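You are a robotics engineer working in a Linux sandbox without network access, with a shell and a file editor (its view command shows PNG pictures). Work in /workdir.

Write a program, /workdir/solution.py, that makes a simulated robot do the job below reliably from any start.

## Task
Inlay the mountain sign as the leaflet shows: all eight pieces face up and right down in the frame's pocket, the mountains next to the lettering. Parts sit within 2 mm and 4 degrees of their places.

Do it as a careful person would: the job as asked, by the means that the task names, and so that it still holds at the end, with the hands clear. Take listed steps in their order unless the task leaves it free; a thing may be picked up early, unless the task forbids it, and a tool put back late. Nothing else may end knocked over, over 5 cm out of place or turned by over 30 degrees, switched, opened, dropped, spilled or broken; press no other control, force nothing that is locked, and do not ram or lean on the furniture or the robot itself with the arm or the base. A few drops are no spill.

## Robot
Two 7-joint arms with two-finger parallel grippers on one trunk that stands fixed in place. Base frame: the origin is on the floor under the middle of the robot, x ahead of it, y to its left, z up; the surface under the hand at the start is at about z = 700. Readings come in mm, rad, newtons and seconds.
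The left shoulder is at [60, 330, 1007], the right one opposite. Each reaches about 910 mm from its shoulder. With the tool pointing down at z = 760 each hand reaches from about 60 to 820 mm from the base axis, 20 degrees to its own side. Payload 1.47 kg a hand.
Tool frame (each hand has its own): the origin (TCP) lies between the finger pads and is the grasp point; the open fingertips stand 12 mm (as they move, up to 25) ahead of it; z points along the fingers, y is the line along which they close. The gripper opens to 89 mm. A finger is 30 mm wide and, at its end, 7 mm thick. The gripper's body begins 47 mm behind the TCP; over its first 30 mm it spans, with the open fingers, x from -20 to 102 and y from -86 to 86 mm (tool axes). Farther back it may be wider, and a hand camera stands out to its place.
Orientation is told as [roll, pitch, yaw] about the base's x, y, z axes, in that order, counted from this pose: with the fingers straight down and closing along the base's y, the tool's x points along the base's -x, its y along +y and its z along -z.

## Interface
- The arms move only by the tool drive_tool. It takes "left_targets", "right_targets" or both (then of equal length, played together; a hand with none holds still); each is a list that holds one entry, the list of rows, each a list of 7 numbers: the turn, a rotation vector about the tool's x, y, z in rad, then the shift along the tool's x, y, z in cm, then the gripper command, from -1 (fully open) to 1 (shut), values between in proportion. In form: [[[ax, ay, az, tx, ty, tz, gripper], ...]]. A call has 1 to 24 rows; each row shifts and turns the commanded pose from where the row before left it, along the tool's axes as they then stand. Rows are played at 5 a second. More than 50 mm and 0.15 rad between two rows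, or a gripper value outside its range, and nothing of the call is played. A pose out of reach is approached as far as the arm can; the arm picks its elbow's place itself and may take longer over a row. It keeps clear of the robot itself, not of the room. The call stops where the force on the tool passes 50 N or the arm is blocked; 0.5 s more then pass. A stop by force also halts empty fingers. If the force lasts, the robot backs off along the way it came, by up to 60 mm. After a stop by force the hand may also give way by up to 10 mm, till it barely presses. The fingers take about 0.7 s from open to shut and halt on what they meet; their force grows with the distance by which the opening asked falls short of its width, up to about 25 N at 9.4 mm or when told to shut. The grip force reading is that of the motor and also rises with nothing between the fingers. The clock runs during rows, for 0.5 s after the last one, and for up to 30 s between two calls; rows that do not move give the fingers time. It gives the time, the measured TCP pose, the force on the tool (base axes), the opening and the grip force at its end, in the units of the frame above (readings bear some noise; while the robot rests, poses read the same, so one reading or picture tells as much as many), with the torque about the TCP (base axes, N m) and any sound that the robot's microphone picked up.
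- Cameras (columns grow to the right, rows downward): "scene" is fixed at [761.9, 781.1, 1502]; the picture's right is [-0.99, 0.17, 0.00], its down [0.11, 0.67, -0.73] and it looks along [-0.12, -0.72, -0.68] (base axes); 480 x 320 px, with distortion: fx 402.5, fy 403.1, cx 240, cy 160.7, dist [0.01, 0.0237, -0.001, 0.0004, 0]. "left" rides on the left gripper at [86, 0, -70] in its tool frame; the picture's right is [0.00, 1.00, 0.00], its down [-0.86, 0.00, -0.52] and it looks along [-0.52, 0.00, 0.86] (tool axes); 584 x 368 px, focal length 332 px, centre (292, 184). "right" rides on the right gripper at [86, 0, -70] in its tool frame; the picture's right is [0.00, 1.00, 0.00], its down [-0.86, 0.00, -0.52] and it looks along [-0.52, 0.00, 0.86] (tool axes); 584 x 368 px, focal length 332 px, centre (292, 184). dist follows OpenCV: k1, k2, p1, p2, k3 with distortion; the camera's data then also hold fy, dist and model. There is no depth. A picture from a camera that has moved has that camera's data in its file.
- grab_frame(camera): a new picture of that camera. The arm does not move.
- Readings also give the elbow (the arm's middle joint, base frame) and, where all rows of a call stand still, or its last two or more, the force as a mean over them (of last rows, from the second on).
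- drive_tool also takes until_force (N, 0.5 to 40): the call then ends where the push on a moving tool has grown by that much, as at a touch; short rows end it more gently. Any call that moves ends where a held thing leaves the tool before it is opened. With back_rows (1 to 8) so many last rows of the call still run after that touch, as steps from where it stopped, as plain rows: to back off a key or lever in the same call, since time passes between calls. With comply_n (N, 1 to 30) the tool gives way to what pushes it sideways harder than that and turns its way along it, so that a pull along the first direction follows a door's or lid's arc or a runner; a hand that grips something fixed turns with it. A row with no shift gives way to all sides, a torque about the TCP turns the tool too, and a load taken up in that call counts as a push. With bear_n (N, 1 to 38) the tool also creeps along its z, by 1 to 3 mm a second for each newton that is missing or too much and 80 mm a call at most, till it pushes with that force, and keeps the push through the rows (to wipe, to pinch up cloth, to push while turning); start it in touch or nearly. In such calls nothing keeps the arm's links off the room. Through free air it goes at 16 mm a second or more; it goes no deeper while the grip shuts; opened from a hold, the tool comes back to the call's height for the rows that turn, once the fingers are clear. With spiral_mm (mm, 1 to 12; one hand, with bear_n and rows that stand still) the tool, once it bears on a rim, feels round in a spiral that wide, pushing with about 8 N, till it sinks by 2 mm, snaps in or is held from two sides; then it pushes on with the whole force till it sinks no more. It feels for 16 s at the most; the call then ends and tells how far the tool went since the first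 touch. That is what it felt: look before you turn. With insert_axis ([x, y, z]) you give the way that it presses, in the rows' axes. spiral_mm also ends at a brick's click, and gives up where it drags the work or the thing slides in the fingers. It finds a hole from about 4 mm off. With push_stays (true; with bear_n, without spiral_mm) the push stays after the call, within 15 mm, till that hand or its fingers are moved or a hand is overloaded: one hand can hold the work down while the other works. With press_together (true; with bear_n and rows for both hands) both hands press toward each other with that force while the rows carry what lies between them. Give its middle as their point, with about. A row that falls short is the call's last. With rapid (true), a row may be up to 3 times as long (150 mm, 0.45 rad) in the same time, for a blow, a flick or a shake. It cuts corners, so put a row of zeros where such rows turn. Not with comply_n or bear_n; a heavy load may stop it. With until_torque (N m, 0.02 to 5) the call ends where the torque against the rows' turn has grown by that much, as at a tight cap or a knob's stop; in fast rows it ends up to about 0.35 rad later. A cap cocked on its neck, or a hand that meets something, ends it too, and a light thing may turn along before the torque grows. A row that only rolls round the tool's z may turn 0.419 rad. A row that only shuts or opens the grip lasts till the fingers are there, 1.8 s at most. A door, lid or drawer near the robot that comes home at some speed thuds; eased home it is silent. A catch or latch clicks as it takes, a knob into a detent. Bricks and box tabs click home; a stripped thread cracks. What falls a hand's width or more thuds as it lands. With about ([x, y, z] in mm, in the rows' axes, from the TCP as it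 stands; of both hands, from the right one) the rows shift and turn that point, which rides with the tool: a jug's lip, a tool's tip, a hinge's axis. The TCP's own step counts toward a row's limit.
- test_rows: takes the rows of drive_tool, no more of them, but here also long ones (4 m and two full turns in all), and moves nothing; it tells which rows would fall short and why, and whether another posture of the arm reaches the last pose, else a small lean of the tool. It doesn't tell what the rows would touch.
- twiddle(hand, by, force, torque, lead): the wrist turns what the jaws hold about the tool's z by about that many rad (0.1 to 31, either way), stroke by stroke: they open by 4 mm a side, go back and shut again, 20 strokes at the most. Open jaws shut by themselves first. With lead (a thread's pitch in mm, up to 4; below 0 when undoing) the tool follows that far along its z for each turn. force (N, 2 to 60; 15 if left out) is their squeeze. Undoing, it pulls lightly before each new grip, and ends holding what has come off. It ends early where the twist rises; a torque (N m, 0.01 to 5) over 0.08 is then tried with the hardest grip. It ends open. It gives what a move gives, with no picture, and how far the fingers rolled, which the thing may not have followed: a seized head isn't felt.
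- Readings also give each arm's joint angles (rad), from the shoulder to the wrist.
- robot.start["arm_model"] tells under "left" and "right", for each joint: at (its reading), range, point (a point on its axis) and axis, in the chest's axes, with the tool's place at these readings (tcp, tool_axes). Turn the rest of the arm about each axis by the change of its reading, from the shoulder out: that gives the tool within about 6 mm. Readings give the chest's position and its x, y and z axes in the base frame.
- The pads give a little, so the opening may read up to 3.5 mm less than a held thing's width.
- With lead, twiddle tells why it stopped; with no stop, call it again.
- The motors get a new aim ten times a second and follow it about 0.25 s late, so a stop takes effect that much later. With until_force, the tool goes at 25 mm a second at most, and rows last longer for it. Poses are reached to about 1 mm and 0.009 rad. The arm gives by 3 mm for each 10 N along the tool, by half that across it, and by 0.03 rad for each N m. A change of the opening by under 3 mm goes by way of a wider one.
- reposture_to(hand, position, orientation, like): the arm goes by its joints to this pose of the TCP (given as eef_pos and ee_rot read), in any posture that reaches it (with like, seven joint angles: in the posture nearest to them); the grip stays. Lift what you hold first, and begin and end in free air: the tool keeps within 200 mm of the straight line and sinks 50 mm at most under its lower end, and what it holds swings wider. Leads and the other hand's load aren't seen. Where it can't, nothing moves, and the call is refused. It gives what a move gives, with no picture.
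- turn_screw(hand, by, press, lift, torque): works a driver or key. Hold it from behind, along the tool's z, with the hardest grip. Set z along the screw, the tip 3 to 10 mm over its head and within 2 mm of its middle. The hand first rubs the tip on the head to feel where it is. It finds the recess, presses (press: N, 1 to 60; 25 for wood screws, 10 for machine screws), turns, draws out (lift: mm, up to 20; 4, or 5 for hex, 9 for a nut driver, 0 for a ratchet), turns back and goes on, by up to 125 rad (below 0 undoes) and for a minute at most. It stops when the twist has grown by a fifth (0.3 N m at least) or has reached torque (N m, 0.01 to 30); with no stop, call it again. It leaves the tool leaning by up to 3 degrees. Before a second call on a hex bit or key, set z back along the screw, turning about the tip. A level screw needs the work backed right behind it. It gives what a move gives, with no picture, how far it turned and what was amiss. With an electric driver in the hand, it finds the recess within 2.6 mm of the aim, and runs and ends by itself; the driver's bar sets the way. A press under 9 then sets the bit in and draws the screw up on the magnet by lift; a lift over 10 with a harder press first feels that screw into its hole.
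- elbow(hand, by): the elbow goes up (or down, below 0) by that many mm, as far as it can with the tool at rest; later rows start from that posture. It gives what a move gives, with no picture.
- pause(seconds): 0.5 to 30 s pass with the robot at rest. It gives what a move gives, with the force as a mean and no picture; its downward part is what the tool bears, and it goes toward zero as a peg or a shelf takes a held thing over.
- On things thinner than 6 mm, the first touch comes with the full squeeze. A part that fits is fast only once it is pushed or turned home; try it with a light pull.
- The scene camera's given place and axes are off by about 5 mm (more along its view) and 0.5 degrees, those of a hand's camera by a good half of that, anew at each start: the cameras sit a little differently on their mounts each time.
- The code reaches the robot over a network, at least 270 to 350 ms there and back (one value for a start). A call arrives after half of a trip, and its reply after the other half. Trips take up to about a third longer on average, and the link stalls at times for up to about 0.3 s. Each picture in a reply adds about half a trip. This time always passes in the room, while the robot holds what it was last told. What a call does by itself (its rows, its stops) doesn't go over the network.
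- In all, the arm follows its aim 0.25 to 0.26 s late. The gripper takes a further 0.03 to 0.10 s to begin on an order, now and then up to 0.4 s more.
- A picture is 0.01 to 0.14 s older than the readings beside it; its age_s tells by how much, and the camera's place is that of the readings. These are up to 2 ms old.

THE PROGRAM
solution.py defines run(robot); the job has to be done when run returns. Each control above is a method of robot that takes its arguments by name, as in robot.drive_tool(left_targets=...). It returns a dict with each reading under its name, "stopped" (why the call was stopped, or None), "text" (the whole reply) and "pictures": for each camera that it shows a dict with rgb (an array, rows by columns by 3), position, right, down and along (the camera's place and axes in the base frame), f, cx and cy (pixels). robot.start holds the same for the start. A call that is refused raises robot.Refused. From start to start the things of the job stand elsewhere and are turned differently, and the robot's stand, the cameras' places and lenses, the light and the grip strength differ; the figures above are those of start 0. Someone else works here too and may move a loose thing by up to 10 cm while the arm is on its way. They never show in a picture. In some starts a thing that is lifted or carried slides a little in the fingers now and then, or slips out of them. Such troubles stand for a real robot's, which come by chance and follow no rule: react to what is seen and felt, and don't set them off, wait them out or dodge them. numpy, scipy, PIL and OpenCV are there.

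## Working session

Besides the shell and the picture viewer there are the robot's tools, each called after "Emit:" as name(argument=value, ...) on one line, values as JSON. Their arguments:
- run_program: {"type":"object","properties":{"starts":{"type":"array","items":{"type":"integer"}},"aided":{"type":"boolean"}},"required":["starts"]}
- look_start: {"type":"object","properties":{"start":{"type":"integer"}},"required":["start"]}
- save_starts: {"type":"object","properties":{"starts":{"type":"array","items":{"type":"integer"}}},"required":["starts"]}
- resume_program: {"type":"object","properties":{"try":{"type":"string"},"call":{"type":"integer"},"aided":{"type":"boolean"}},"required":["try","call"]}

Start 0 reads:
clock: 0.0
left_eef_pos: [431.5, 167.4, 1027.8]
left_ee_rot: [0.0, 0.0, 0.0]
left_wrist_force: [0.5, -0.4, 1.3]
left_wrist_torque: [-0.02, -0.01, -0.03]
left_finger_gap: 88.9
left_grip_force: 0.0
left_joint angles: [0.897, -0.272, -0.431, 2.122, -0.119, 1.271, -2.625]
left_elbow: [56.5, 367.6, 1299.8]
right_eef_pos: [584.0, -297.1, 963.0]
right_ee_rot: [0.0, 0.0, 0.0]
right_wrist_force: [-0.9, 0.1, -0.2]
right_wrist_torque: [0.04, 0.03, 0.02]
right_finger_gap: 88.9
right_grip_force: 0.1
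right_joint angles: [-1.035, 0.532, 1.328, 1.794, -0.545, 1.255, -2.7]
right_elbow: [185.9, -441.0, 1254.2]
chest position: [-0.1, -0.0, 1007.0]
chest axes: [[1.0, 0.0002, 0.0], [-0.0002, 1.0, 0.0], [0.0, 0.0, 1.0]]
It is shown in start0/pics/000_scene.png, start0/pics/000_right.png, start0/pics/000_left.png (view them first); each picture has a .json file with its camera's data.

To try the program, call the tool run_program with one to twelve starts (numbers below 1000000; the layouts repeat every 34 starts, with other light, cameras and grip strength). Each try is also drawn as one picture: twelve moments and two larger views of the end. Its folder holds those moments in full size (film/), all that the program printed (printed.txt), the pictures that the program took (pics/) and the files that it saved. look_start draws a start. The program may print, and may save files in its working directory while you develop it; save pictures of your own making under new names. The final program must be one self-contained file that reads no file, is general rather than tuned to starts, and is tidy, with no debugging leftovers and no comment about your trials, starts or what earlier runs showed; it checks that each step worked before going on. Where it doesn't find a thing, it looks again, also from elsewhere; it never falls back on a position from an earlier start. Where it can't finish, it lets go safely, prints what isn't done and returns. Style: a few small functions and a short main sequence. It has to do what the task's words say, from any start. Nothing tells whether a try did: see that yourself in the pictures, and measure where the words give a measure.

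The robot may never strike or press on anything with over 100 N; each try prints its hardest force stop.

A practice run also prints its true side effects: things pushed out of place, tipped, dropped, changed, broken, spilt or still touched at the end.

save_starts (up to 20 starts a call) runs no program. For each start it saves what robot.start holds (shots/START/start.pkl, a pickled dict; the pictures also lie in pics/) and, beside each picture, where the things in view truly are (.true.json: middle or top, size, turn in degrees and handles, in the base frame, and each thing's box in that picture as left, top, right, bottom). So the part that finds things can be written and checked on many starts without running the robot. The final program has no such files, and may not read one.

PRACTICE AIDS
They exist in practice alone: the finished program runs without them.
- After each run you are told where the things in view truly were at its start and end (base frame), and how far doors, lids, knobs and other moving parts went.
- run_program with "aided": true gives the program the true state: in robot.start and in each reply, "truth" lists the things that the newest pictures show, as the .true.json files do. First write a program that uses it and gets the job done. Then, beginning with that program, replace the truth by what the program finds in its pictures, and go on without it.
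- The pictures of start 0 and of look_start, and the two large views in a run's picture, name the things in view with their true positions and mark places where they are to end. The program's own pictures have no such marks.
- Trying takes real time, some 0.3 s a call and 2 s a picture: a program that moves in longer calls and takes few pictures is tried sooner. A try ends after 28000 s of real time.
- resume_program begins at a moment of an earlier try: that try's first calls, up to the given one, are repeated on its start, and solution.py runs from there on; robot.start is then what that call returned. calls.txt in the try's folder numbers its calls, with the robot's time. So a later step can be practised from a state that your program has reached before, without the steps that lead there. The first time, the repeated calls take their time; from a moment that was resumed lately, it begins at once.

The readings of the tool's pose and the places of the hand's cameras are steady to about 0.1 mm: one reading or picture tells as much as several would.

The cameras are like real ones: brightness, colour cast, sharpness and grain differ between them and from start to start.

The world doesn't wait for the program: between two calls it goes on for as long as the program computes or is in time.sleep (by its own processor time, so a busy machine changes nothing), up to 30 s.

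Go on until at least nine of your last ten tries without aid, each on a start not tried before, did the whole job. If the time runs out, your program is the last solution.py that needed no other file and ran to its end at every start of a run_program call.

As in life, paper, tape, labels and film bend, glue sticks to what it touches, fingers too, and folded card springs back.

```bash
cd /workdir; ls -laR . | head -50; cat start0/pics/*.json
```

```text
.:
total 16
drwxr-xr-x  4 agent agent 4096 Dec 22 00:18 .
drwxr-xr-x 22 root  root  4096 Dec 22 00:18 ..
drwxr-xr-x  2 agent agent 4096 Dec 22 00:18 pics
drwxr-xr-x  3 agent agent 4096 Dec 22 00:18 start0

./pics:
total 8
drwxr-xr-x 2 agent agent 4096 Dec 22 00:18 .
drwxr-xr-x 4 agent agent 4096 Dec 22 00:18 ..

./start0:
total 12
drwxr-xr-x 3 agent agent 4096 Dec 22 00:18 .
drwxr-xr-x 4 agent agent 4096 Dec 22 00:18 ..
drwxr-xr-x 2 agent agent 4096 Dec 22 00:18 pics

./start0/pics:
total 860
drwxr-xr-x 2 agent agent   4096 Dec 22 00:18 .
drwxr-xr-x 3 agent agent   4096 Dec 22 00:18 ..
-rw-r--r-- 1 agent agent    194 Jan  1  1970 000_left.json
-rw-r--r-- 1 agent agent 284546 Jan  1  1970 000_left.png
-rw-r--r-- 1 agent agent    192 Jan  1  1970 000_right.json
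-rw-r--r-- 1 agent agent 313422 Jan  1  1970 000_right.png
-rw-r--r-- 1 agent agent    271 Jan  1  1970 000_scene.json
-rw-r--r-- 1 agent agent 255891 Jan  1  1970 000_scene.png
{"position": [344.5, 168.3, 1097.2], "right": [0.0001, 1.0, -0.0015], "down": [0.8559, 0.0007, 0.5171], "along": [0.5171, -0.0013, -0.8559], "f": 332.1, "cx": 292.0, "cy": 184.0, "age_s": 0.041}{"position": [497.1, -297.3, 1033.2], "right": [0.0, 1.0, -0.0014], "down": [0.8559, 0.0007, 0.5171], "along": [0.5171, -0.0013, -0.8559], "f": 332.1, "cx": 292.0, "cy": 184.0, "age_s": 0.053}{"position": [761.9, 781.1, 1502.0], "right": [-0.9862, 0.1655, 0.0], "down": [0.1123, 0.6692, -0.7346], "along": [-0.1216, -0.7245, -0.6785], "f": 402.5, "cx": 240.0, "cy": 160.7, "fy": 403.1, "dist": [0.01, 0.0237, -0.001, 0.0004, 0], "model": "radial", "age_s": 0.032}
```

View /workdir/start0/pics/000_scene.png

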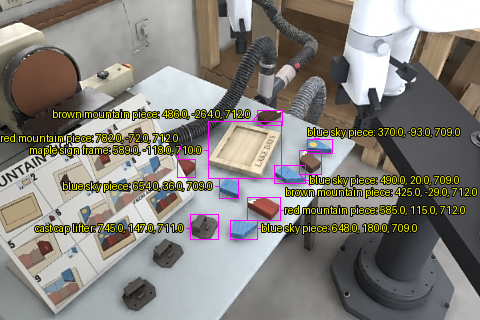

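View /workdir/start0/pics/000_right.png

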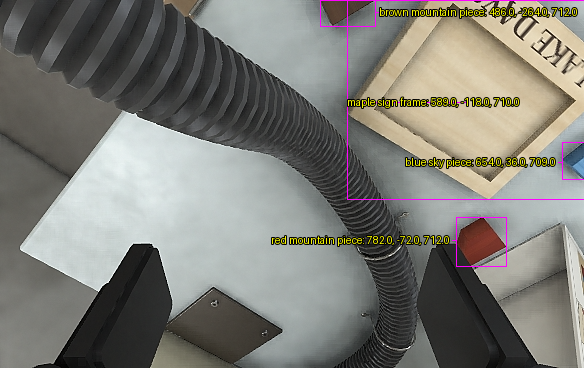

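View /workdir/start0/pics/000_left.png

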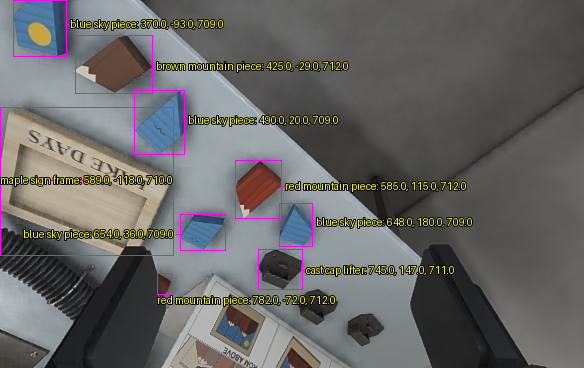

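Emit:
save_starts(starts=[0,1,2,3,4,5,6,7,8,9,10,11,12,13,14,15,16,17,18,19])

```text
shots/0: start.pkl, pics/000_scene.true.json, pics/000_right.true.json, pics/000_left.true.json
shots/1: start.pkl, pics/000_scene.true.json, pics/000_right.true.json, pics/000_left.true.json
shots/2: start.pkl, pics/000_scene.true.json, pics/000_right.true.json, pics/000_left.true.json
shots/3: start.pkl, pics/000_scene.true.json, pics/000_right.true.json, pics/000_left.true.json
shots/4: start.pkl, pics/000_scene.true.json, pics/000_right.true.json, pics/000_left.true.json
shots/5: start.pkl, pics/000_scene.true.json, pics/000_right.true.json, pics/000_left.true.json
shots/6: start.pkl, pics/000_scene.true.json, pics/000_right.true.json, pics/000_left.true.json
shots/7: start.pkl, pics/000_scene.true.json, pics/000_right.true.json, pics/000_left.true.json
shots/8: start.pkl, pics/000_scene.true.json, pics/000_right.true.json, pics/000_left.true.json
shots/9: start.pkl, pics/000_scene.true.json, pics/000_right.true.json, pics/000_left.true.json
shots/10: start.pkl, pics/000_scene.true.json, pics/000_right.true.json, pics/000_left.true.json
shots/11: start.pkl, pics/000_scene.true.json, pics/000_right.true.json, pics/000_left.true.json
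shots/12: start.pkl, pics/000_scene.true.json, pics/000_right.true.json, pics/000_left.true.json
shots/13: start.pkl, pics/000_scene.true.json, pics/000_right.true.json, pics/000_left.true.json
shots/14: start.pkl, pics/000_scene.true.json, pics/000_right.true.json, pics/000_left.true.json
shots/15: start.pkl, pics/000_scene.true.json, pics/000_right.true.json, pics/000_left.true.json
shots/16: start.pkl, pics/000_scene.true.json, pics/000_right.true.json, pics/000_left.true.json
shots/17: start.pkl, pics/000_scene.true.json, pics/000_right.true.json, pics/000_left.true.json
shots/18: start.pkl, pics/000_scene.true.json, pics/000_right.true.json, pics/000_left.true.json
shots/19: start.pkl, pics/000_scene.true.json, pics/000_right.true.json, pics/000_left.true.json
```

Emit:
look_start(start=1)

```text
clock: 0.0
left_eef_pos: [452.3, 96.5, 1013.1]
left_ee_rot: [0.0, 0.0, 0.0]
left_wrist_force: [0.2, 0.7, 0.4]
left_wrist_torque: [0.01, -0.02, -0.01]
left_finger_gap: 89.1
left_grip_force: 0.1
left_joint angles: [0.442, -0.068, 0.093, 1.984, 0.007, 1.225, -2.611]
left_elbow: [88.2, 313.7, 1305.5]
right_eef_pos: [526.7, -305.7, 1001.7]
right_ee_rot: [0.0, 0.0, 0.0]
right_wrist_force: [0.7, 0.0, -0.6]
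right_wrist_torque: [-0.01, -0.02, -0.01]
right_finger_gap: 88.8
right_grip_force: 0.1
right_joint angles: [1.787, -0.754, -1.349, 1.92, -0.737, 1.464, -2.527]
right_elbow: [151.6, -507.9, 1229.1]
chest position: [0.1, 0.0, 1006.9]
chest axes: [[1.0, 0.0002, 0.0], [-0.0002, 1.0, 0.0], [0.0, 0.0, 1.0]]
pictures: runs/002_start1/pics/000_scene.png, runs/002_start1/pics/000_right.png, runs/002_start1/pics/000_left.png
```

```bash
cd /workdir; ls -R shots/0 runs; cat shots/0/pics/000_scene.true.json; python3 -c "
import pickle
s=pickle.load(open('shots/0/start.pkl','rb'))
for k,v in s.items():
    if k=='pictures':
        for c,p in v.items(): print(c,{a:(b if a!='rgb' else b.shape) for a,b in p.items()})
    else: print(k,repr(v))
"; nproc; free -g; python3 -c "import cv2,scipy,numpy,sys;print(cv2.__version__,scipy.__version__,numpy.__version__,sys.version)"; pip list 2>/dev/null
```

```text
runs:
002_start1

runs/002_start1:
pics

runs/002_start1/pics:
000_left.json
000_left.png
000_right.json
000_right.png
000_scene.json
000_scene.png

shots/0:
pics
start.pkl

shots/0/pics:
000_left.json
000_left.png
000_left.true.json
000_right.json
000_right.png
000_right.true.json
000_scene.json
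000_scene.png
000_scene.true.json
{"time_s": 0.0, "things": [{"name": "maple sign frame", "centre": [589.0, -118.0, 710.0], "size": [196.0, 160.0, 21.0], "yaw": -121.0, "tilt": 0, "foot_top_z": [700.0, 721.0], "box": [208, 121, 281, 178]}, {"name": "brown mountain piece", "centre": [486.0, -264.0, 712.0], "size": [40.0, 73.0, 24.0], "yaw": 119.0, "tilt": 0, "foot_top_z": [700.0, 724.0], "box": [257, 110, 282, 125]}, {"name": "blue sky piece", "centre": [370.0, -93.0, 709.0], "size": [40.0, 72.0, 18.0], "yaw": -105.0, "tilt": 0, "foot_top_z": [700.0, 718.0], "box": [307, 139, 332, 153]}, {"name": "red mountain piece", "centre": [585.0, 115.0, 712.0], "size": [40.0, 74.0, 24.0], "yaw": -136.0, "tilt": 0, "foot_top_z": [700.0, 724.0], "box": [247, 197, 280, 220]}, {"name": "blue sky piece", "centre": [648.0, 180.0, 709.0], "size": [40.0, 59.0, 18.0], "yaw": -112.0, "tilt": 0, "foot_top_z": [700.0, 718.0], "box": [230, 220, 257, 239]}, {"name": "brown mountain piece", "centre": [425.0, -29.0, 712.0], "size": [40.0, 66.0, 24.0], "yaw": -149.0, "tilt": 0, "foot_top_z": [700.0, 724.0], "box": [299, 150, 321, 174]}, {"name": "blue sky piece", "centre": [654.0, 36.0, 709.0], "size": [40.0, 59.0, 18.0], "yaw": -126.0, "tilt": 0, "foot_top_z": [700.0, 718.0], "box": [219, 178, 238, 198]}, {"name": "red mountain piece", "centre": [782.0, -72.0, 712.0], "size": [40.0, 66.0, 24.0], "yaw": -137.0, "tilt": 0, "foot_top_z": [700.0, 724.0], "box": [177, 159, 195, 177]}, {"name": "blue sky piece", "centre": [490.0, 20.0, 709.0], "size": [40.0, 75.0, 18.0], "yaw": -143.0, "tilt": 0, "foot_top_z": [700.0, 718.0], "box": [274, 165, 305, 183]}, {"name": "cast cap lifter", "centre": [745.0, 147.0, 711.0], "size": [68.0, 66.0, 23.0], "yaw": -121.0, "tilt": 0, "foot_top_z": [700.0, 723.0], "box":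 [190, 214, 218, 239]}]}stopped None
text 'clock: 0.0\nleft_eef_pos: [431.5, 167.4, 1027.8]\nleft_ee_rot: [0.0, 0.0, 0.0]\nleft_wrist_force: [0.5, -0.4, 1.3]\nleft_wrist_torque: [-0.02, -0.01, -0.03]\nleft_finger_gap: 88.9\nleft_grip_force: 0.0\nleft_joint angles: [0.897, -0.272, -0.431, 2.122, -0.119, 1.271, -2.625]\nleft_elbow: [56.5, 367.6, 1299.8]\nright_eef_pos: [584.0, -297.1, 963.0]\nright_ee_rot: [0.0, 0.0, 0.0]\nright_wrist_force: [-0.9, 0.1, -0.2]\nright_wrist_torque: [0.04, 0.03, 0.02]\nright_finger_gap: 88.9\nright_grip_force: 0.1\nright_joint angles: [-1.035, 0.532, 1.328, 1.794, -0.545, 1.255, -2.7]\nright_elbow: [185.9, -441.0, 1254.2]\nchest position: [-0.1, -0.0, 1007.0]\nchest axes: [[1.0, 0.0002, 0.0], [-0.0002, 1.0, 0.0], [0.0, 0.0, 1.0]]'
clock 0.0
left_eef_pos [431.5, 167.4, 1027.8]
left_ee_rot [0.0, 0.0, 0.0]
left_wrist_force [0.5, -0.4, 1.3]
left_wrist_torque [-0.02, -0.01, -0.03]
left_finger_gap 88.9
left_grip_force 0.0
left_joint angles [0.897, -0.272, -0.431, 2.122, -0.119, 1.271, -2.625]
left_elbow [56.5, 367.6, 1299.8]
right_eef_pos [584.0, -297.1, 963.0]
right_ee_rot [0.0, 0.0, 0.0]
right_wrist_force [-0.9, 0.1, -0.2]
right_wrist_torque [0.04, 0.03, 0.02]
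right_finger_gap 88.9
right_grip_force 0.1
right_joint angles [-1.035, 0.532, 1.328, 1.794, -0.545, 1.255, -2.7]
right_elbow [185.9, -441.0, 1254.2]
chest position [-0.1, -0.0, 1007.0]
chest axes [[1.0, 0.0002, 0.0], [-0.0002, 1.0, 0.0], [0.0, 0.0, 1.0]]
scene {'position': array([ 761.9,  781.1, 1502. ]), 'right': array([-0.9862,  0.1655,  0.    ]), 'down': array([ 0.1123,  0.6692, -0.7346]), 'along': array([-0.1216, -0.7245, -0.6785]), 'f': 402.5, 'cx': 240.0, 'cy': 160.7, 'fy': 403.1, 'dist': array([ 0.01  ,  0.0237, -0.001 ,  0.0004,  0.    ]), 'model': 'radial', 'age_s': 0.032, 'rgb': (320, 480, 3)}
right {'position': array([ 497.1, -297.3, 1033.2]), 'right': array([ 0.    ,  1.    , -0.0014]), 'down': array([8.559e-01, 7.000e-04, 5.171e-01]), 'along': array([ 0.5171, -0.0013, -0.8559]), 'f': 332.1, 'cx': 292.0, 'cy': 184.0, 'age_s': 0.053, 'rgb': (368, 584, 3)}
left {'position': array([ 344.5,  168.3, 1097.2]), 'right': array([ 1.0e-04,  1.0e+00, -1.5e-03]), 'down': array([8.559e-01, 7.000e-04, 5.171e-01]), 'along': array([ 0.5171, -0.0013, -0.8559]), 'f': 332.1, 'cx': 292.0, 'cy': 184.0, 'age_s': 0.041, 'rgb': (368, 584, 3)}
arm_model {'left': {'at': [0.89727, -0.27297, -0.4304, 2.12162, -0.11816, 1.27112, -2.62532], 'range': [[-3.05433, 3.05433], [-2.02458, 2.05949], [-3.05433, 3.05433], [-0.05236, 3.15905], [-3.05433, 3.05433], [-1.65806, 3.10669], [-3.05433, 3.05433]], 'point': [[60.0, 330.0, 0.0], [60.0, 330.0, 0.0], [10.7, 391.7, 282.2], [56.5, 369.5, 295.0], [365.4, 204.8, 267.4], [365.4, 204.8, 267.4], [431.5, 167.3, 170.4]], 'axis': [[0.0, 0.0, -1.0], [0.7816, 0.6238, 0.0], [0.1682, -0.2107, -0.963], [0.4597, 0.8809, -0.1125], [-0.831, 0.4714, 0.2953], [0.4934, 0.8698, 0.0001], [0.0, -0.0001, 1.0]], 'slides': [False, False, False, False, False, False, False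], 'tcp': [431.5, 167.3, 20.6], 'tool_axes': [[-1.0, -0.0002, 0.0], [-0.0002, 1.0, 0.0001], [0.0, 0.0001, -1.0]]}, 'right': {'at': [-1.03568, 0.53267, 1.32854, 1.7949, -0.54507, 1.25524, -2.70002], 'range': [[-3.05433, 3.05433], [-2.02458, 2.05949], [-3.05433, 3.05433], [-0.05236, 3.15905], [-3.05433, 3.05433], [-1.65806, 3.10669], [-3.05433, 3.05433]], 'point': [[60.0, -330.0, 0.0], [60.0, -330.0, 0.0], [135.9, -458.0, 252.4], [185.2, -441.3, 246.0], [515.4, -329.7, 202.8], [515.4, -329.7, 202.8], [584.1, -297.2, 105.8]], 'axis': [[0.0, 0.0, 1.0], [0.8602, 0.5099, 0.0], [0.2589, -0.4368, 0.8615], [-0.2201, 0.8418, 0.493], [0.8594, 0.4064, -0.3102], [-0.4275, 0.904, 0.0001], [0.0001, 0.0001, -1.0]], 'slides': [False, False, False, False, False, False, False], 'tcp': [584.1, -297.2, -44.0], 'tool_axes': [[-1.0, -0.0001, -0.0001], [-0.0001, 1.0, 0.0001], [0.0001, 0.0001, -1.0]]}}
2
               total        used        free      shared  buff/cache   available
Mem:               3           0           3           0           0           3
Swap:              0           0           0
4.12.0 1.16.1 2.3.5 3.13.15 (main, Aug  5 2026, 12:25:43) [GCC 15.3.0]
```

View /workdir/runs/002_start1/pics/000_scene.png

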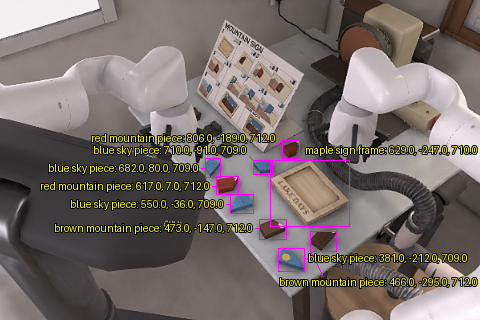

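```bash
cd /workdir; mkdir -p dev; cat > dev/mont.py <<'E'
import pickle,sys,numpy as np,cv2
def load(i): return pickle.load(open(f'/workdir/shots/{i}/start.pkl','rb'))
if __name__=='__main__':
  for cam in ['scene','left','right']:
    for g in range(0,3):
        ims=[]
        for i in range(g*9,g*9+9):
            try: im=load(i)['pictures'][cam]['rgb'].copy()
            except Exception: im=np.zeros_like(ims[0])
            cv2.putText(im,str(i),(5,25),0,0.9,(255,255,0),2)
            ims.append(im)
        M=np.vstack([np.hstack(ims[r*3:r*3+3]) for r in range(3)])
        cv2.imwrite(f'/workdir/dev/m_{cam}_{g}.png',M[...,::-1])
E
python3 dev/mont.py
```

```text
(no output)
```

Emit:
save_starts(starts=[20,21,22,23])

```text
shots/20: start.pkl, pics/000_scene.true.json, pics/000_right.true.json, pics/000_left.true.json
shots/21: start.pkl, pics/000_scene.true.json, pics/000_right.true.json, pics/000_left.true.json
shots/22: start.pkl, pics/000_scene.true.json, pics/000_right.true.json, pics/000_left.true.json
shots/23: start.pkl, pics/000_scene.true.json, pics/000_right.true.json, pics/000_left.true.json
```

View /workdir/dev/m_scene_0.png

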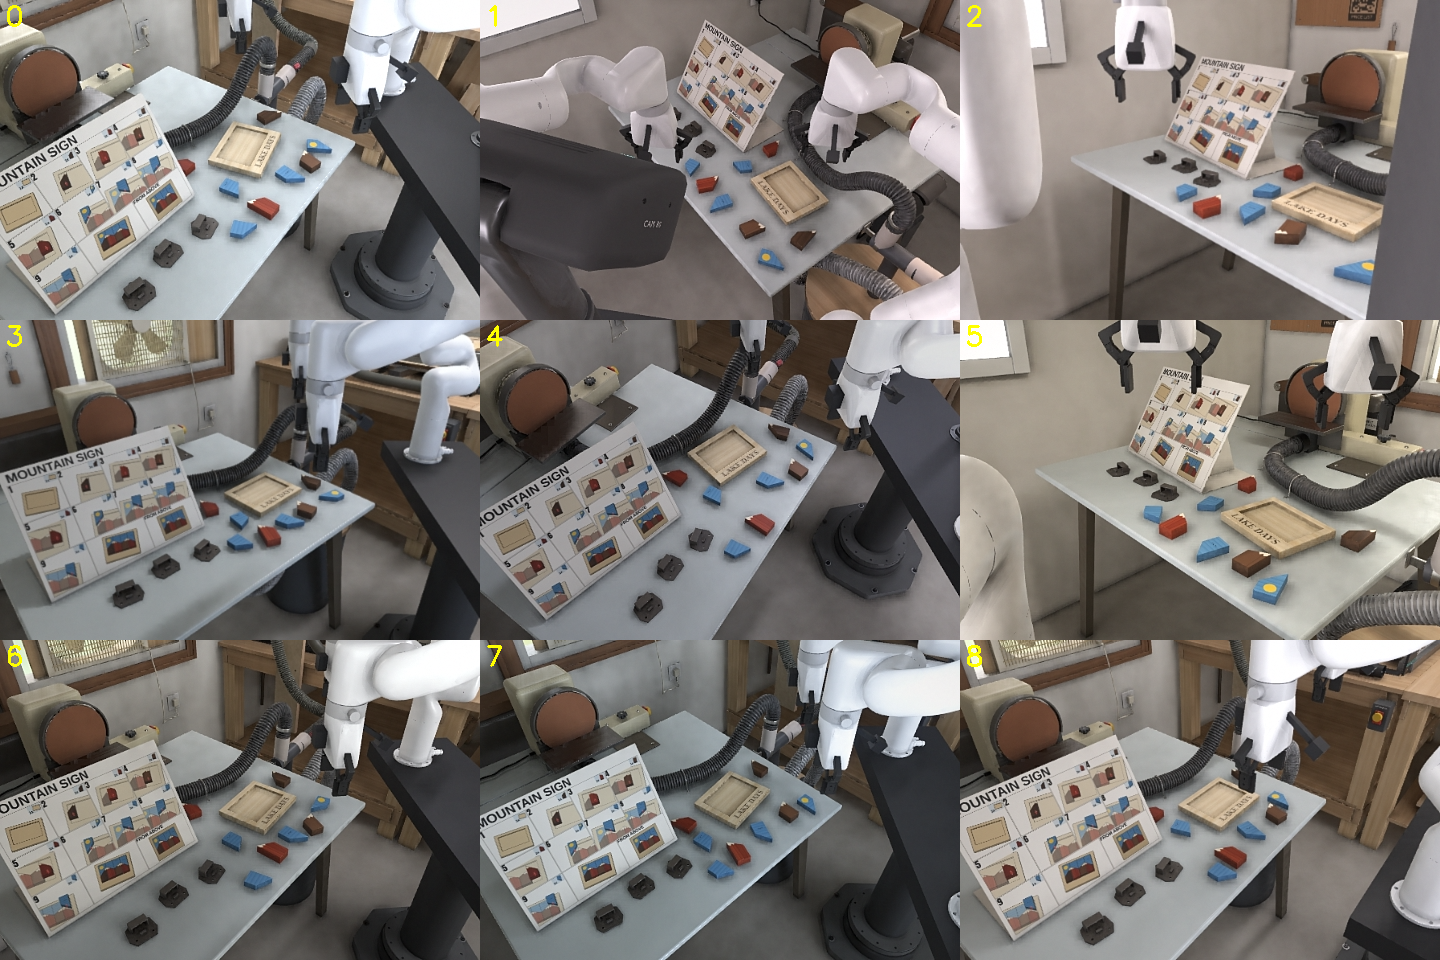

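View /workdir/dev/m_left_0.png

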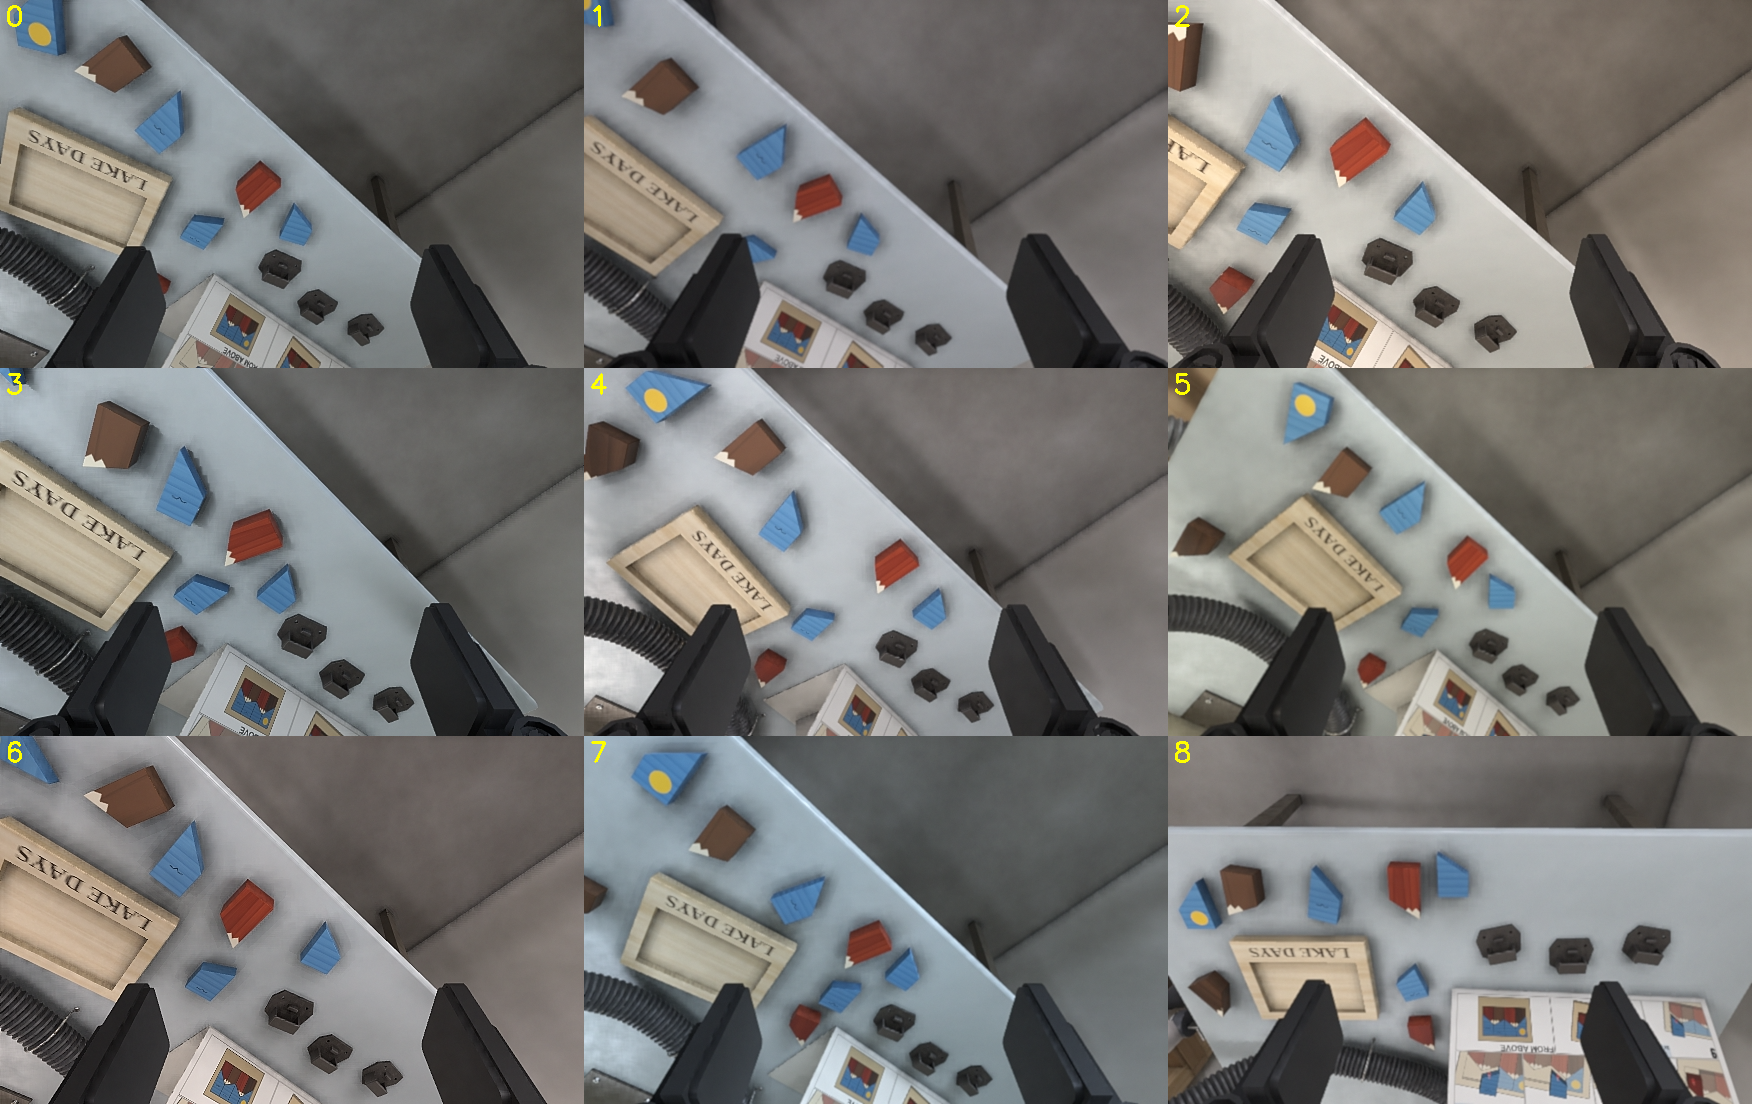

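```bash
cd /workdir; cat > dev/tab.py <<'E'
import json,glob,pickle,sys
for i in range(24):
    th={}
    for c in ['scene','left','right']:
        for t in json.load(open(f'shots/{i}/pics/000_{c}.true.json'))['things']:
            th[(t['name'],tuple(t['centre']))]=t
    s=pickle.load(open(f'shots/{i}/start.pkl','rb'))
    print(i,'L',s['left_eef_pos'],s['left_ee_rot'],'R',s['right_eef_pos'],s['right_ee_rot'],'chest',s['chest position'])
    print('    ',' | '.join(f"{t['name'].split()[0]}{int(t['size'][1])} {int(t['centre'][0])},{int(t['centre'][1])},{int(t['foot_top_z'][0])} {int(t['yaw'])}"+(f" T{t['tilt']}" if t['tilt'] else '') for t in sorted(th.values(),key=lambda t:(t['name'],t['size'][1]))))
E
python3 dev/tab.py
python3 -c "
import cv2,numpy as np
a=[cv2.resize(cv2.imread(f'shots/{i}/pics/000_scene.png')[60:320,0:240],None,fx=3.5,fy=3.5,interpolation=cv2.INTER_CUBIC) for i in (7,8)]
cv2.imwrite('dev/leaf.png',np.hstack(a))"
```

```text
0 L [431.5, 167.4, 1027.8] [0.0, 0.0, 0.0] R [584.0, -297.1, 963.0] [0.0, 0.0, 0.0] chest [-0.1, -0.0, 1007.0]
     blue59 648,180,700 -112 | blue59 654,36,700 -126 | blue72 370,-93,700 -105 | blue75 490,20,700 -143 | brown66 425,-29,700 -149 | brown73 486,-264,700 119 | cast66 745,147,700 -121 | maple160 589,-118,700 -121 | red66 782,-72,700 -137 | red74 585,115,700 -136
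1 L [452.3, 96.5, 1013.1] [0.0, 0.0, 0.0] R [526.7, -305.7, 1001.7] [0.0, 0.0, 0.0] chest [0.1, 0.0, 1006.9]
     blue59 682,80,700 -112 | blue59 710,-91,700 -165 | blue72 381,-212,700 -10 | blue75 550,-36,700 -150 | brown66 473,-147,700 -146 | brown73 466,-295,700 -123 | maple160 629,-247,700 -141 | red66 806,-189,700 -145 | red74 617,7,700 -157
2 L [538.5, 211.6, 966.7] [0.0, 0.0, 0.0] R [471.5, -304.0, 1031.8] [0.0, 0.0, 0.0] chest [0.0, -0.0, 1007.1]
     blue59 686,167,700 -130 | blue59 702,-30,700 -129 | blue72 381,-151,700 -158 | blue75 589,21,700 -129 | brown66 501,-57,700 62 | brown73 509,-276,700 -171 | cast66 780,112,700 -121 | cast66 872,175,700 -133 | maple160 618,-158,700 -135 | red66 827,-121,700 -137 | red74 610,96,700 -144
3 L [513.4, 168.1, 974.5] [0.0, -0.002, 0.002] R [527.5, -268.9, 996.3] [0.0, 0.0, 0.0] chest [0.0, 0.1, 1007.2]
     blue59 690,159,700 -132 | blue59 693,54,700 -140 | blue72 416,-85,700 126 | blue75 554,57,700 -120 | brown66 509,-5,700 -119 | brown73 479,-172,700 -120 | cast66 780,182,700 -121 | maple160 632,-100,700 -132 | red66 794,-6,700 -154 | red74 614,117,700 -158
4 L [438.7, 147.8, 1020.6] [0.0, 0.0, 0.0] R [562.1, -206.6, 978.2] [0.0, 0.0, 0.0] chest [-0.1, 0.2, 1006.9]
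     blue59 687,240,700 -130 | blue59 712,52,700 -131 | blue72 384,-65,700 -150 | blue75 541,38,700 -132 | brown66 452,8,700 -145 | brown73 461,-157,700 -121 | maple160 643,-97,700 -151 | red66 818,-40,700 -135 | red74 608,168,700 -140
5 L [413.1, 208.6, 1049.9] [0.0, 0.0, 0.0] R [454.2, -88.8, 989.1] [0.0, 0.0, 0.0] chest [0.0, 0.0, 1006.9]
     blue59 651,271,700 -90 | blue59 709,137,700 -121 | blue72 398,27,700 66 | blue75 509,139,700 -148 | brown66 466,56,700 -134 | brown73 565,-171,700 -133 | maple160 614,-8,700 -145 | red66 835,31,700 -134 | red74 595,207,700 -131
6 L [501.0, 118.4, 979.1] [0.0, -0.002, 0.002] R [428.5, -174.9, 1032.5] [0.0, 0.0, 0.0] chest [-0.1, -0.0, 1006.8]
     blue59 662,161,700 -121 | blue59 710,11,700 -130 | blue72 433,-128,700 150 | blue75 545,5,700 -135 | brown66 484,-38,700 -159 | brown73 541,-279,700 -131 | cast66 780,112,700 -121 | maple160 624,-143,700 -129 | red66 831,-138,700 -153 | red74 611,57,700 -133
7 L [435.7, 156.3, 1018.8] [0.0, 0.0, 0.0] R [438.2, -149.1, 992.0] [0.0, 0.0, 0.0] chest [-0.2, -0.2, 1006.9]
     blue59 661,201,700 -127 | blue59 708,99,700 -125 | blue72 387,-62,700 -136 | blue75 547,62,700 -160 | brown66 466,-24,700 -135 | brown73 550,-231,700 -130 | maple160 631,-83,700 -124 | red66 777,30,700 -122 | red74 614,134,700 -154
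8 L [370.6, 521.4, 1039.2] [0.0, 0.0, 0.0] R [456.4, 74.9, 1035.7] [0.002, 0.001, -0.002] chest [-0.2, 0.0, 1007.1]
     blue59 454,511,700 -90 | blue59 641,442,700 -71 | blue72 500,155,700 -90 | blue75 486,339,700 -107 | brown66 480,231,700 -100 | brown73 665,128,700 -65 | cast66 573,581,700 -76 | cast66 593,690,700 -88 | maple160 636,285,700 -90 | red66 756,453,700 -86 | red74 477,447,700 -92
9 L [400.7, 231.6, 1038.3] [0.0, 0.0, 0.0] R [440.3, -142.3, 1040.1] [0.0, 0.0, 0.0] chest [-0.1, -0.1, 1007.0]
     blue59 679,284,700 -119 | blue59 702,166,700 -148 | blue72 387,14,700 -143 | blue75 563,161,700 -134 | brown66 468,81,700 -125 | brown73 458,-79,700 -127 | maple160 627,-25,700 -145 | red66 789,73,700 -104 | red74 617,215,700 -133
10 L [398.0, 502.6, 1049.5] [0.0, 0.0, 0.0] R [453.8, 90.1, 987.8] [0.0, 0.0, 0.0] chest [0.1, -0.2, 1007.1]
     blue59 552,484,700 -72 | blue59 642,495,700 -107 | blue72 492,213,700 71 | blue75 485,387,700 -76 | brown66 508,314,700 -83 | brown73 676,178,700 -88 | cast66 573,631,700 -76 | maple160 662,328,700 -96 | red66 763,486,700 -75 | red74 461,495,700 -92
11 L [423.7, 186.3, 1034.0] [0.0, 0.0, 0.0] R [456.0, -240.0, 972.6] [0.0, 0.0, 0.0] chest [0.0, -0.2, 1006.9]
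     blue59 703,174,700 -118 | blue59 740,11,700 -118 | blue72 471,-125,700 -119 | blue75 611,5,700 -127 | brown66 526,-8,700 -121 | brown73 536,-224,700 -137 | maple160 676,-134,700 -132 | red66 814,-66,700 -136 | red74 654,84,700 -139
12 L [474.9, 132.5, 1003.9] [0.0, 0.0, 0.0] R [427.5, -263.4, 1042.6] [0.0, 0.0, 0.0] chest [-0.1, 0.1, 1006.9]
     blue59 711,170,700 -122 | blue59 735,-21,700 -62 | blue72 412,-136,700 -154 | blue75 561,-10,700 -177 | brown66 492,-56,700 -143 | brown73 475,-225,700 -147 | cast66 780,112,700 -121 | maple160 630,-165,700 -129 | red66 820,-119,700 -104 | red74 649,62,700 -132
13 L [533.1, 211.0, 992.6] [0.0, -0.002, 0.002] R [605.1, -258.3, 975.5] [0.0, 0.0, 0.0] chest [0.0, -0.1, 1006.9]
     blue59 702,202,700 -120 | blue59 705,55,700 -145 | blue72 429,-137,700 -88 | blue75 526,24,700 -138 | brown66 473,-36,700 -116 | brown73 519,-204,700 -154 | cast66 816,147,700 -121 | maple160 666,-126,700 -140 | red66 810,-15,700 -118 | red74 633,114,700 -142
14 L [446.7, 120.6, 993.1] [0.0, 0.0, 0.0] R [536.2, -256.2, 985.8] [0.0, 0.0, 0.0] chest [-0.0, 0.1, 1007.1]
     blue59 622,158,700 -130 | blue59 675,68,700 -60 | blue72 381,-117,700 -71 | blue75 502,0,700 -131 | brown66 449,-39,700 -136 | brown73 467,-228,700 -34 | cast66 745,147,700 -121 | maple160 594,-129,700 -137 | red66 731,-19,700 -144 | red74 593,100,700 -140
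15 L [444.4, 128.9, 977.8] [0.0, 0.0, 0.0] R [443.2, -223.6, 993.3] [0.0, 0.0, 0.0] chest [-0.1, -0.0, 1006.9]
     blue59 629,164,700 -125 | blue59 690,60,700 -163 | blue72 411,-138,700 -140 | blue75 521,52,700 -153 | brown66 455,5,700 -161 | brown73 495,-245,700 -154 | cast66 745,147,700 -121 | maple160 589,-93,700 -134 | red66 734,-25,700 -131 | red74 574,116,700 -153
16 L [442.6, 135.1, 1027.0] [0.0, 0.0, 0.0] R [500.4, -213.3, 996.3] [-0.002, 0.0, 0.0] chest [-0.1, -0.0, 1006.9]
     blue59 688,162,700 -158 | blue59 689,20,700 -130 | blue72 445,-202,700 2 | blue75 514,11,700 -138 | brown66 471,-70,700 -134 | brown73 535,-290,700 -135 | maple160 637,-174,700 -134 | red66 798,-108,700 -132 | red74 583,75,700 -149
17 L [507.0, 204.4, 943.0] [0.0, -0.002, 0.0] R [486.1, -179.6, 966.6] [-0.002, -0.002, 0.0] chest [-0.0, 0.1, 1006.9]
     blue59 717,187,700 -114 | blue59 763,18,700 -132 | blue72 455,-144,700 -110 | blue75 562,0,700 -146 | brown66 477,-29,700 -121 | brown73 560,-246,700 -108 | cast66 816,147,700 -121 | maple160 647,-112,700 -133 | red66 851,-50,700 -146 | red74 631,91,700 -145
18 L [484.7, 226.1, 959.3] [0.0, 0.0, 0.0] R [440.3, -142.7, 1021.9] [0.0, 0.0, 0.0] chest [0.0, -0.0, 1006.9]
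     blue59 743,278,700 -125 | blue59 743,108,700 -135 | blue72 452,-35,700 120 | blue75 594,127,700 -166 | brown66 524,30,700 -145 | brown73 526,-154,700 -133 | cast66 816,218,700 -121 | maple160 667,-61,700 -119 | red66 819,35,700 -109 | red74 637,192,700 -128
19 L [477.2, 216.8, 986.8] [0.0, 0.0, 0.0] R [535.3, -308.2, 990.5] [0.0, 0.0, 0.0] chest [-0.1, -0.0, 1006.9]
     blue59 662,199,700 70 | blue59 703,20,700 -86 | blue72 357,-103,700 -154 | blue75 493,20,700 -125 | brown66 424,-42,700 -150 | brown73 507,-255,700 -16 | cast66 745,147,700 -121 | maple160 588,-105,700 -132 | red66 757,-60,700 -132 | red74 571,109,700 -155
20 L [441.4, 140.1, 1003.5] [0.0, 0.0, 0.0] R [466.4, -209.7, 1012.4] [0.0, 0.0, 0.0] chest [0.1, -0.0, 1007.1]
     blue59 694,154,700 -129 | blue59 696,35,700 -145 | blue72 432,-184,700 -155 | blue75 565,25,700 -129 | brown66 461,-41,700 135 | brown73 503,-272,700 -132 | maple160 620,-132,700 -140 | red66 795,-69,700 -111 | red74 618,82,700 -126
21 L [393.4, 424.5, 1049.9] [0.0, 0.0, 0.0] R [462.4, 22.2, 993.1] [0.0, 0.0, 0.0] chest [-0.1, 0.3, 1007.1]
     blue59 280,521,700 -83 | blue59 362,458,700 -105 | blue72 303,108,700 -79 | blue75 291,315,700 -80 | brown66 302,213,700 -91 | brown73 409,113,700 -107 | cast66 373,581,700 -76 | cast66 393,690,700 -88 | leaflet193 559,695,700 -92 | maple160 454,284,700 -89 | red66 480,428,700 -77 | red74 271,444,700 -109
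22 L [462.8, 266.2, 1029.9] [-0.002, -0.002, 0.002] R [640.1, -184.6, 962.3] [0.0, 0.0, 0.0] chest [0.0, 0.1, 1006.9]
     blue59 732,261,700 -129 | blue59 756,106,700 -137 | blue72 443,-22,700 133 | blue75 589,114,700 -126 | brown66 512,63,700 -138 | brown73 489,-90,700 -126 | maple160 654,-32,700 -135 | red66 819,45,700 -150 | red74 660,168,700 -145
23 L [427.7, 176.8, 1028.3] [0.0, 0.0, 0.0] R [578.6, -226.0, 954.4] [0.0, 0.0, 0.0] chest [-0.1, -0.0, 1007.0]
     blue59 627,223,700 -132 | blue59 639,86,700 -11 | blue72 353,-100,700 -151 | blue75 467,79,700 -132 | brown66 443,0,700 -114 | brown73 459,-192,700 -110 | cast66 710,182,700 -121 | maple160 574,-90,700 -130 | red66 707,-13,700 -131 | red74 544,130,700 -150
```

View /workdir/dev/leaf.png

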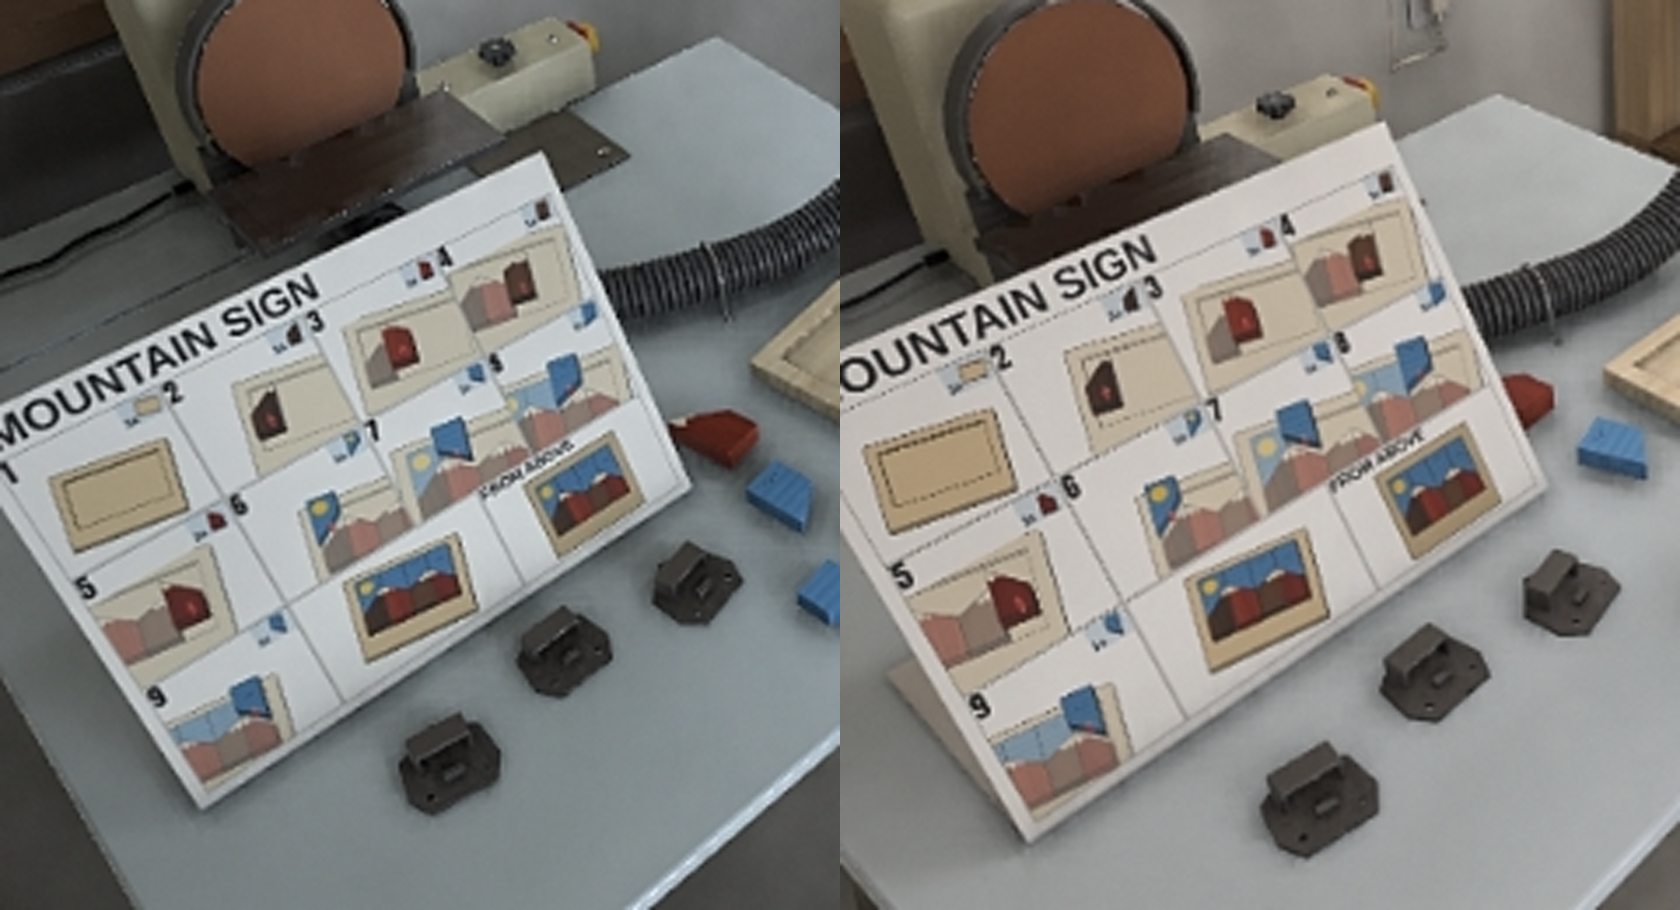

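```bash
cd /workdir; python3 dev/mont.py
```

```text
(no output)
```

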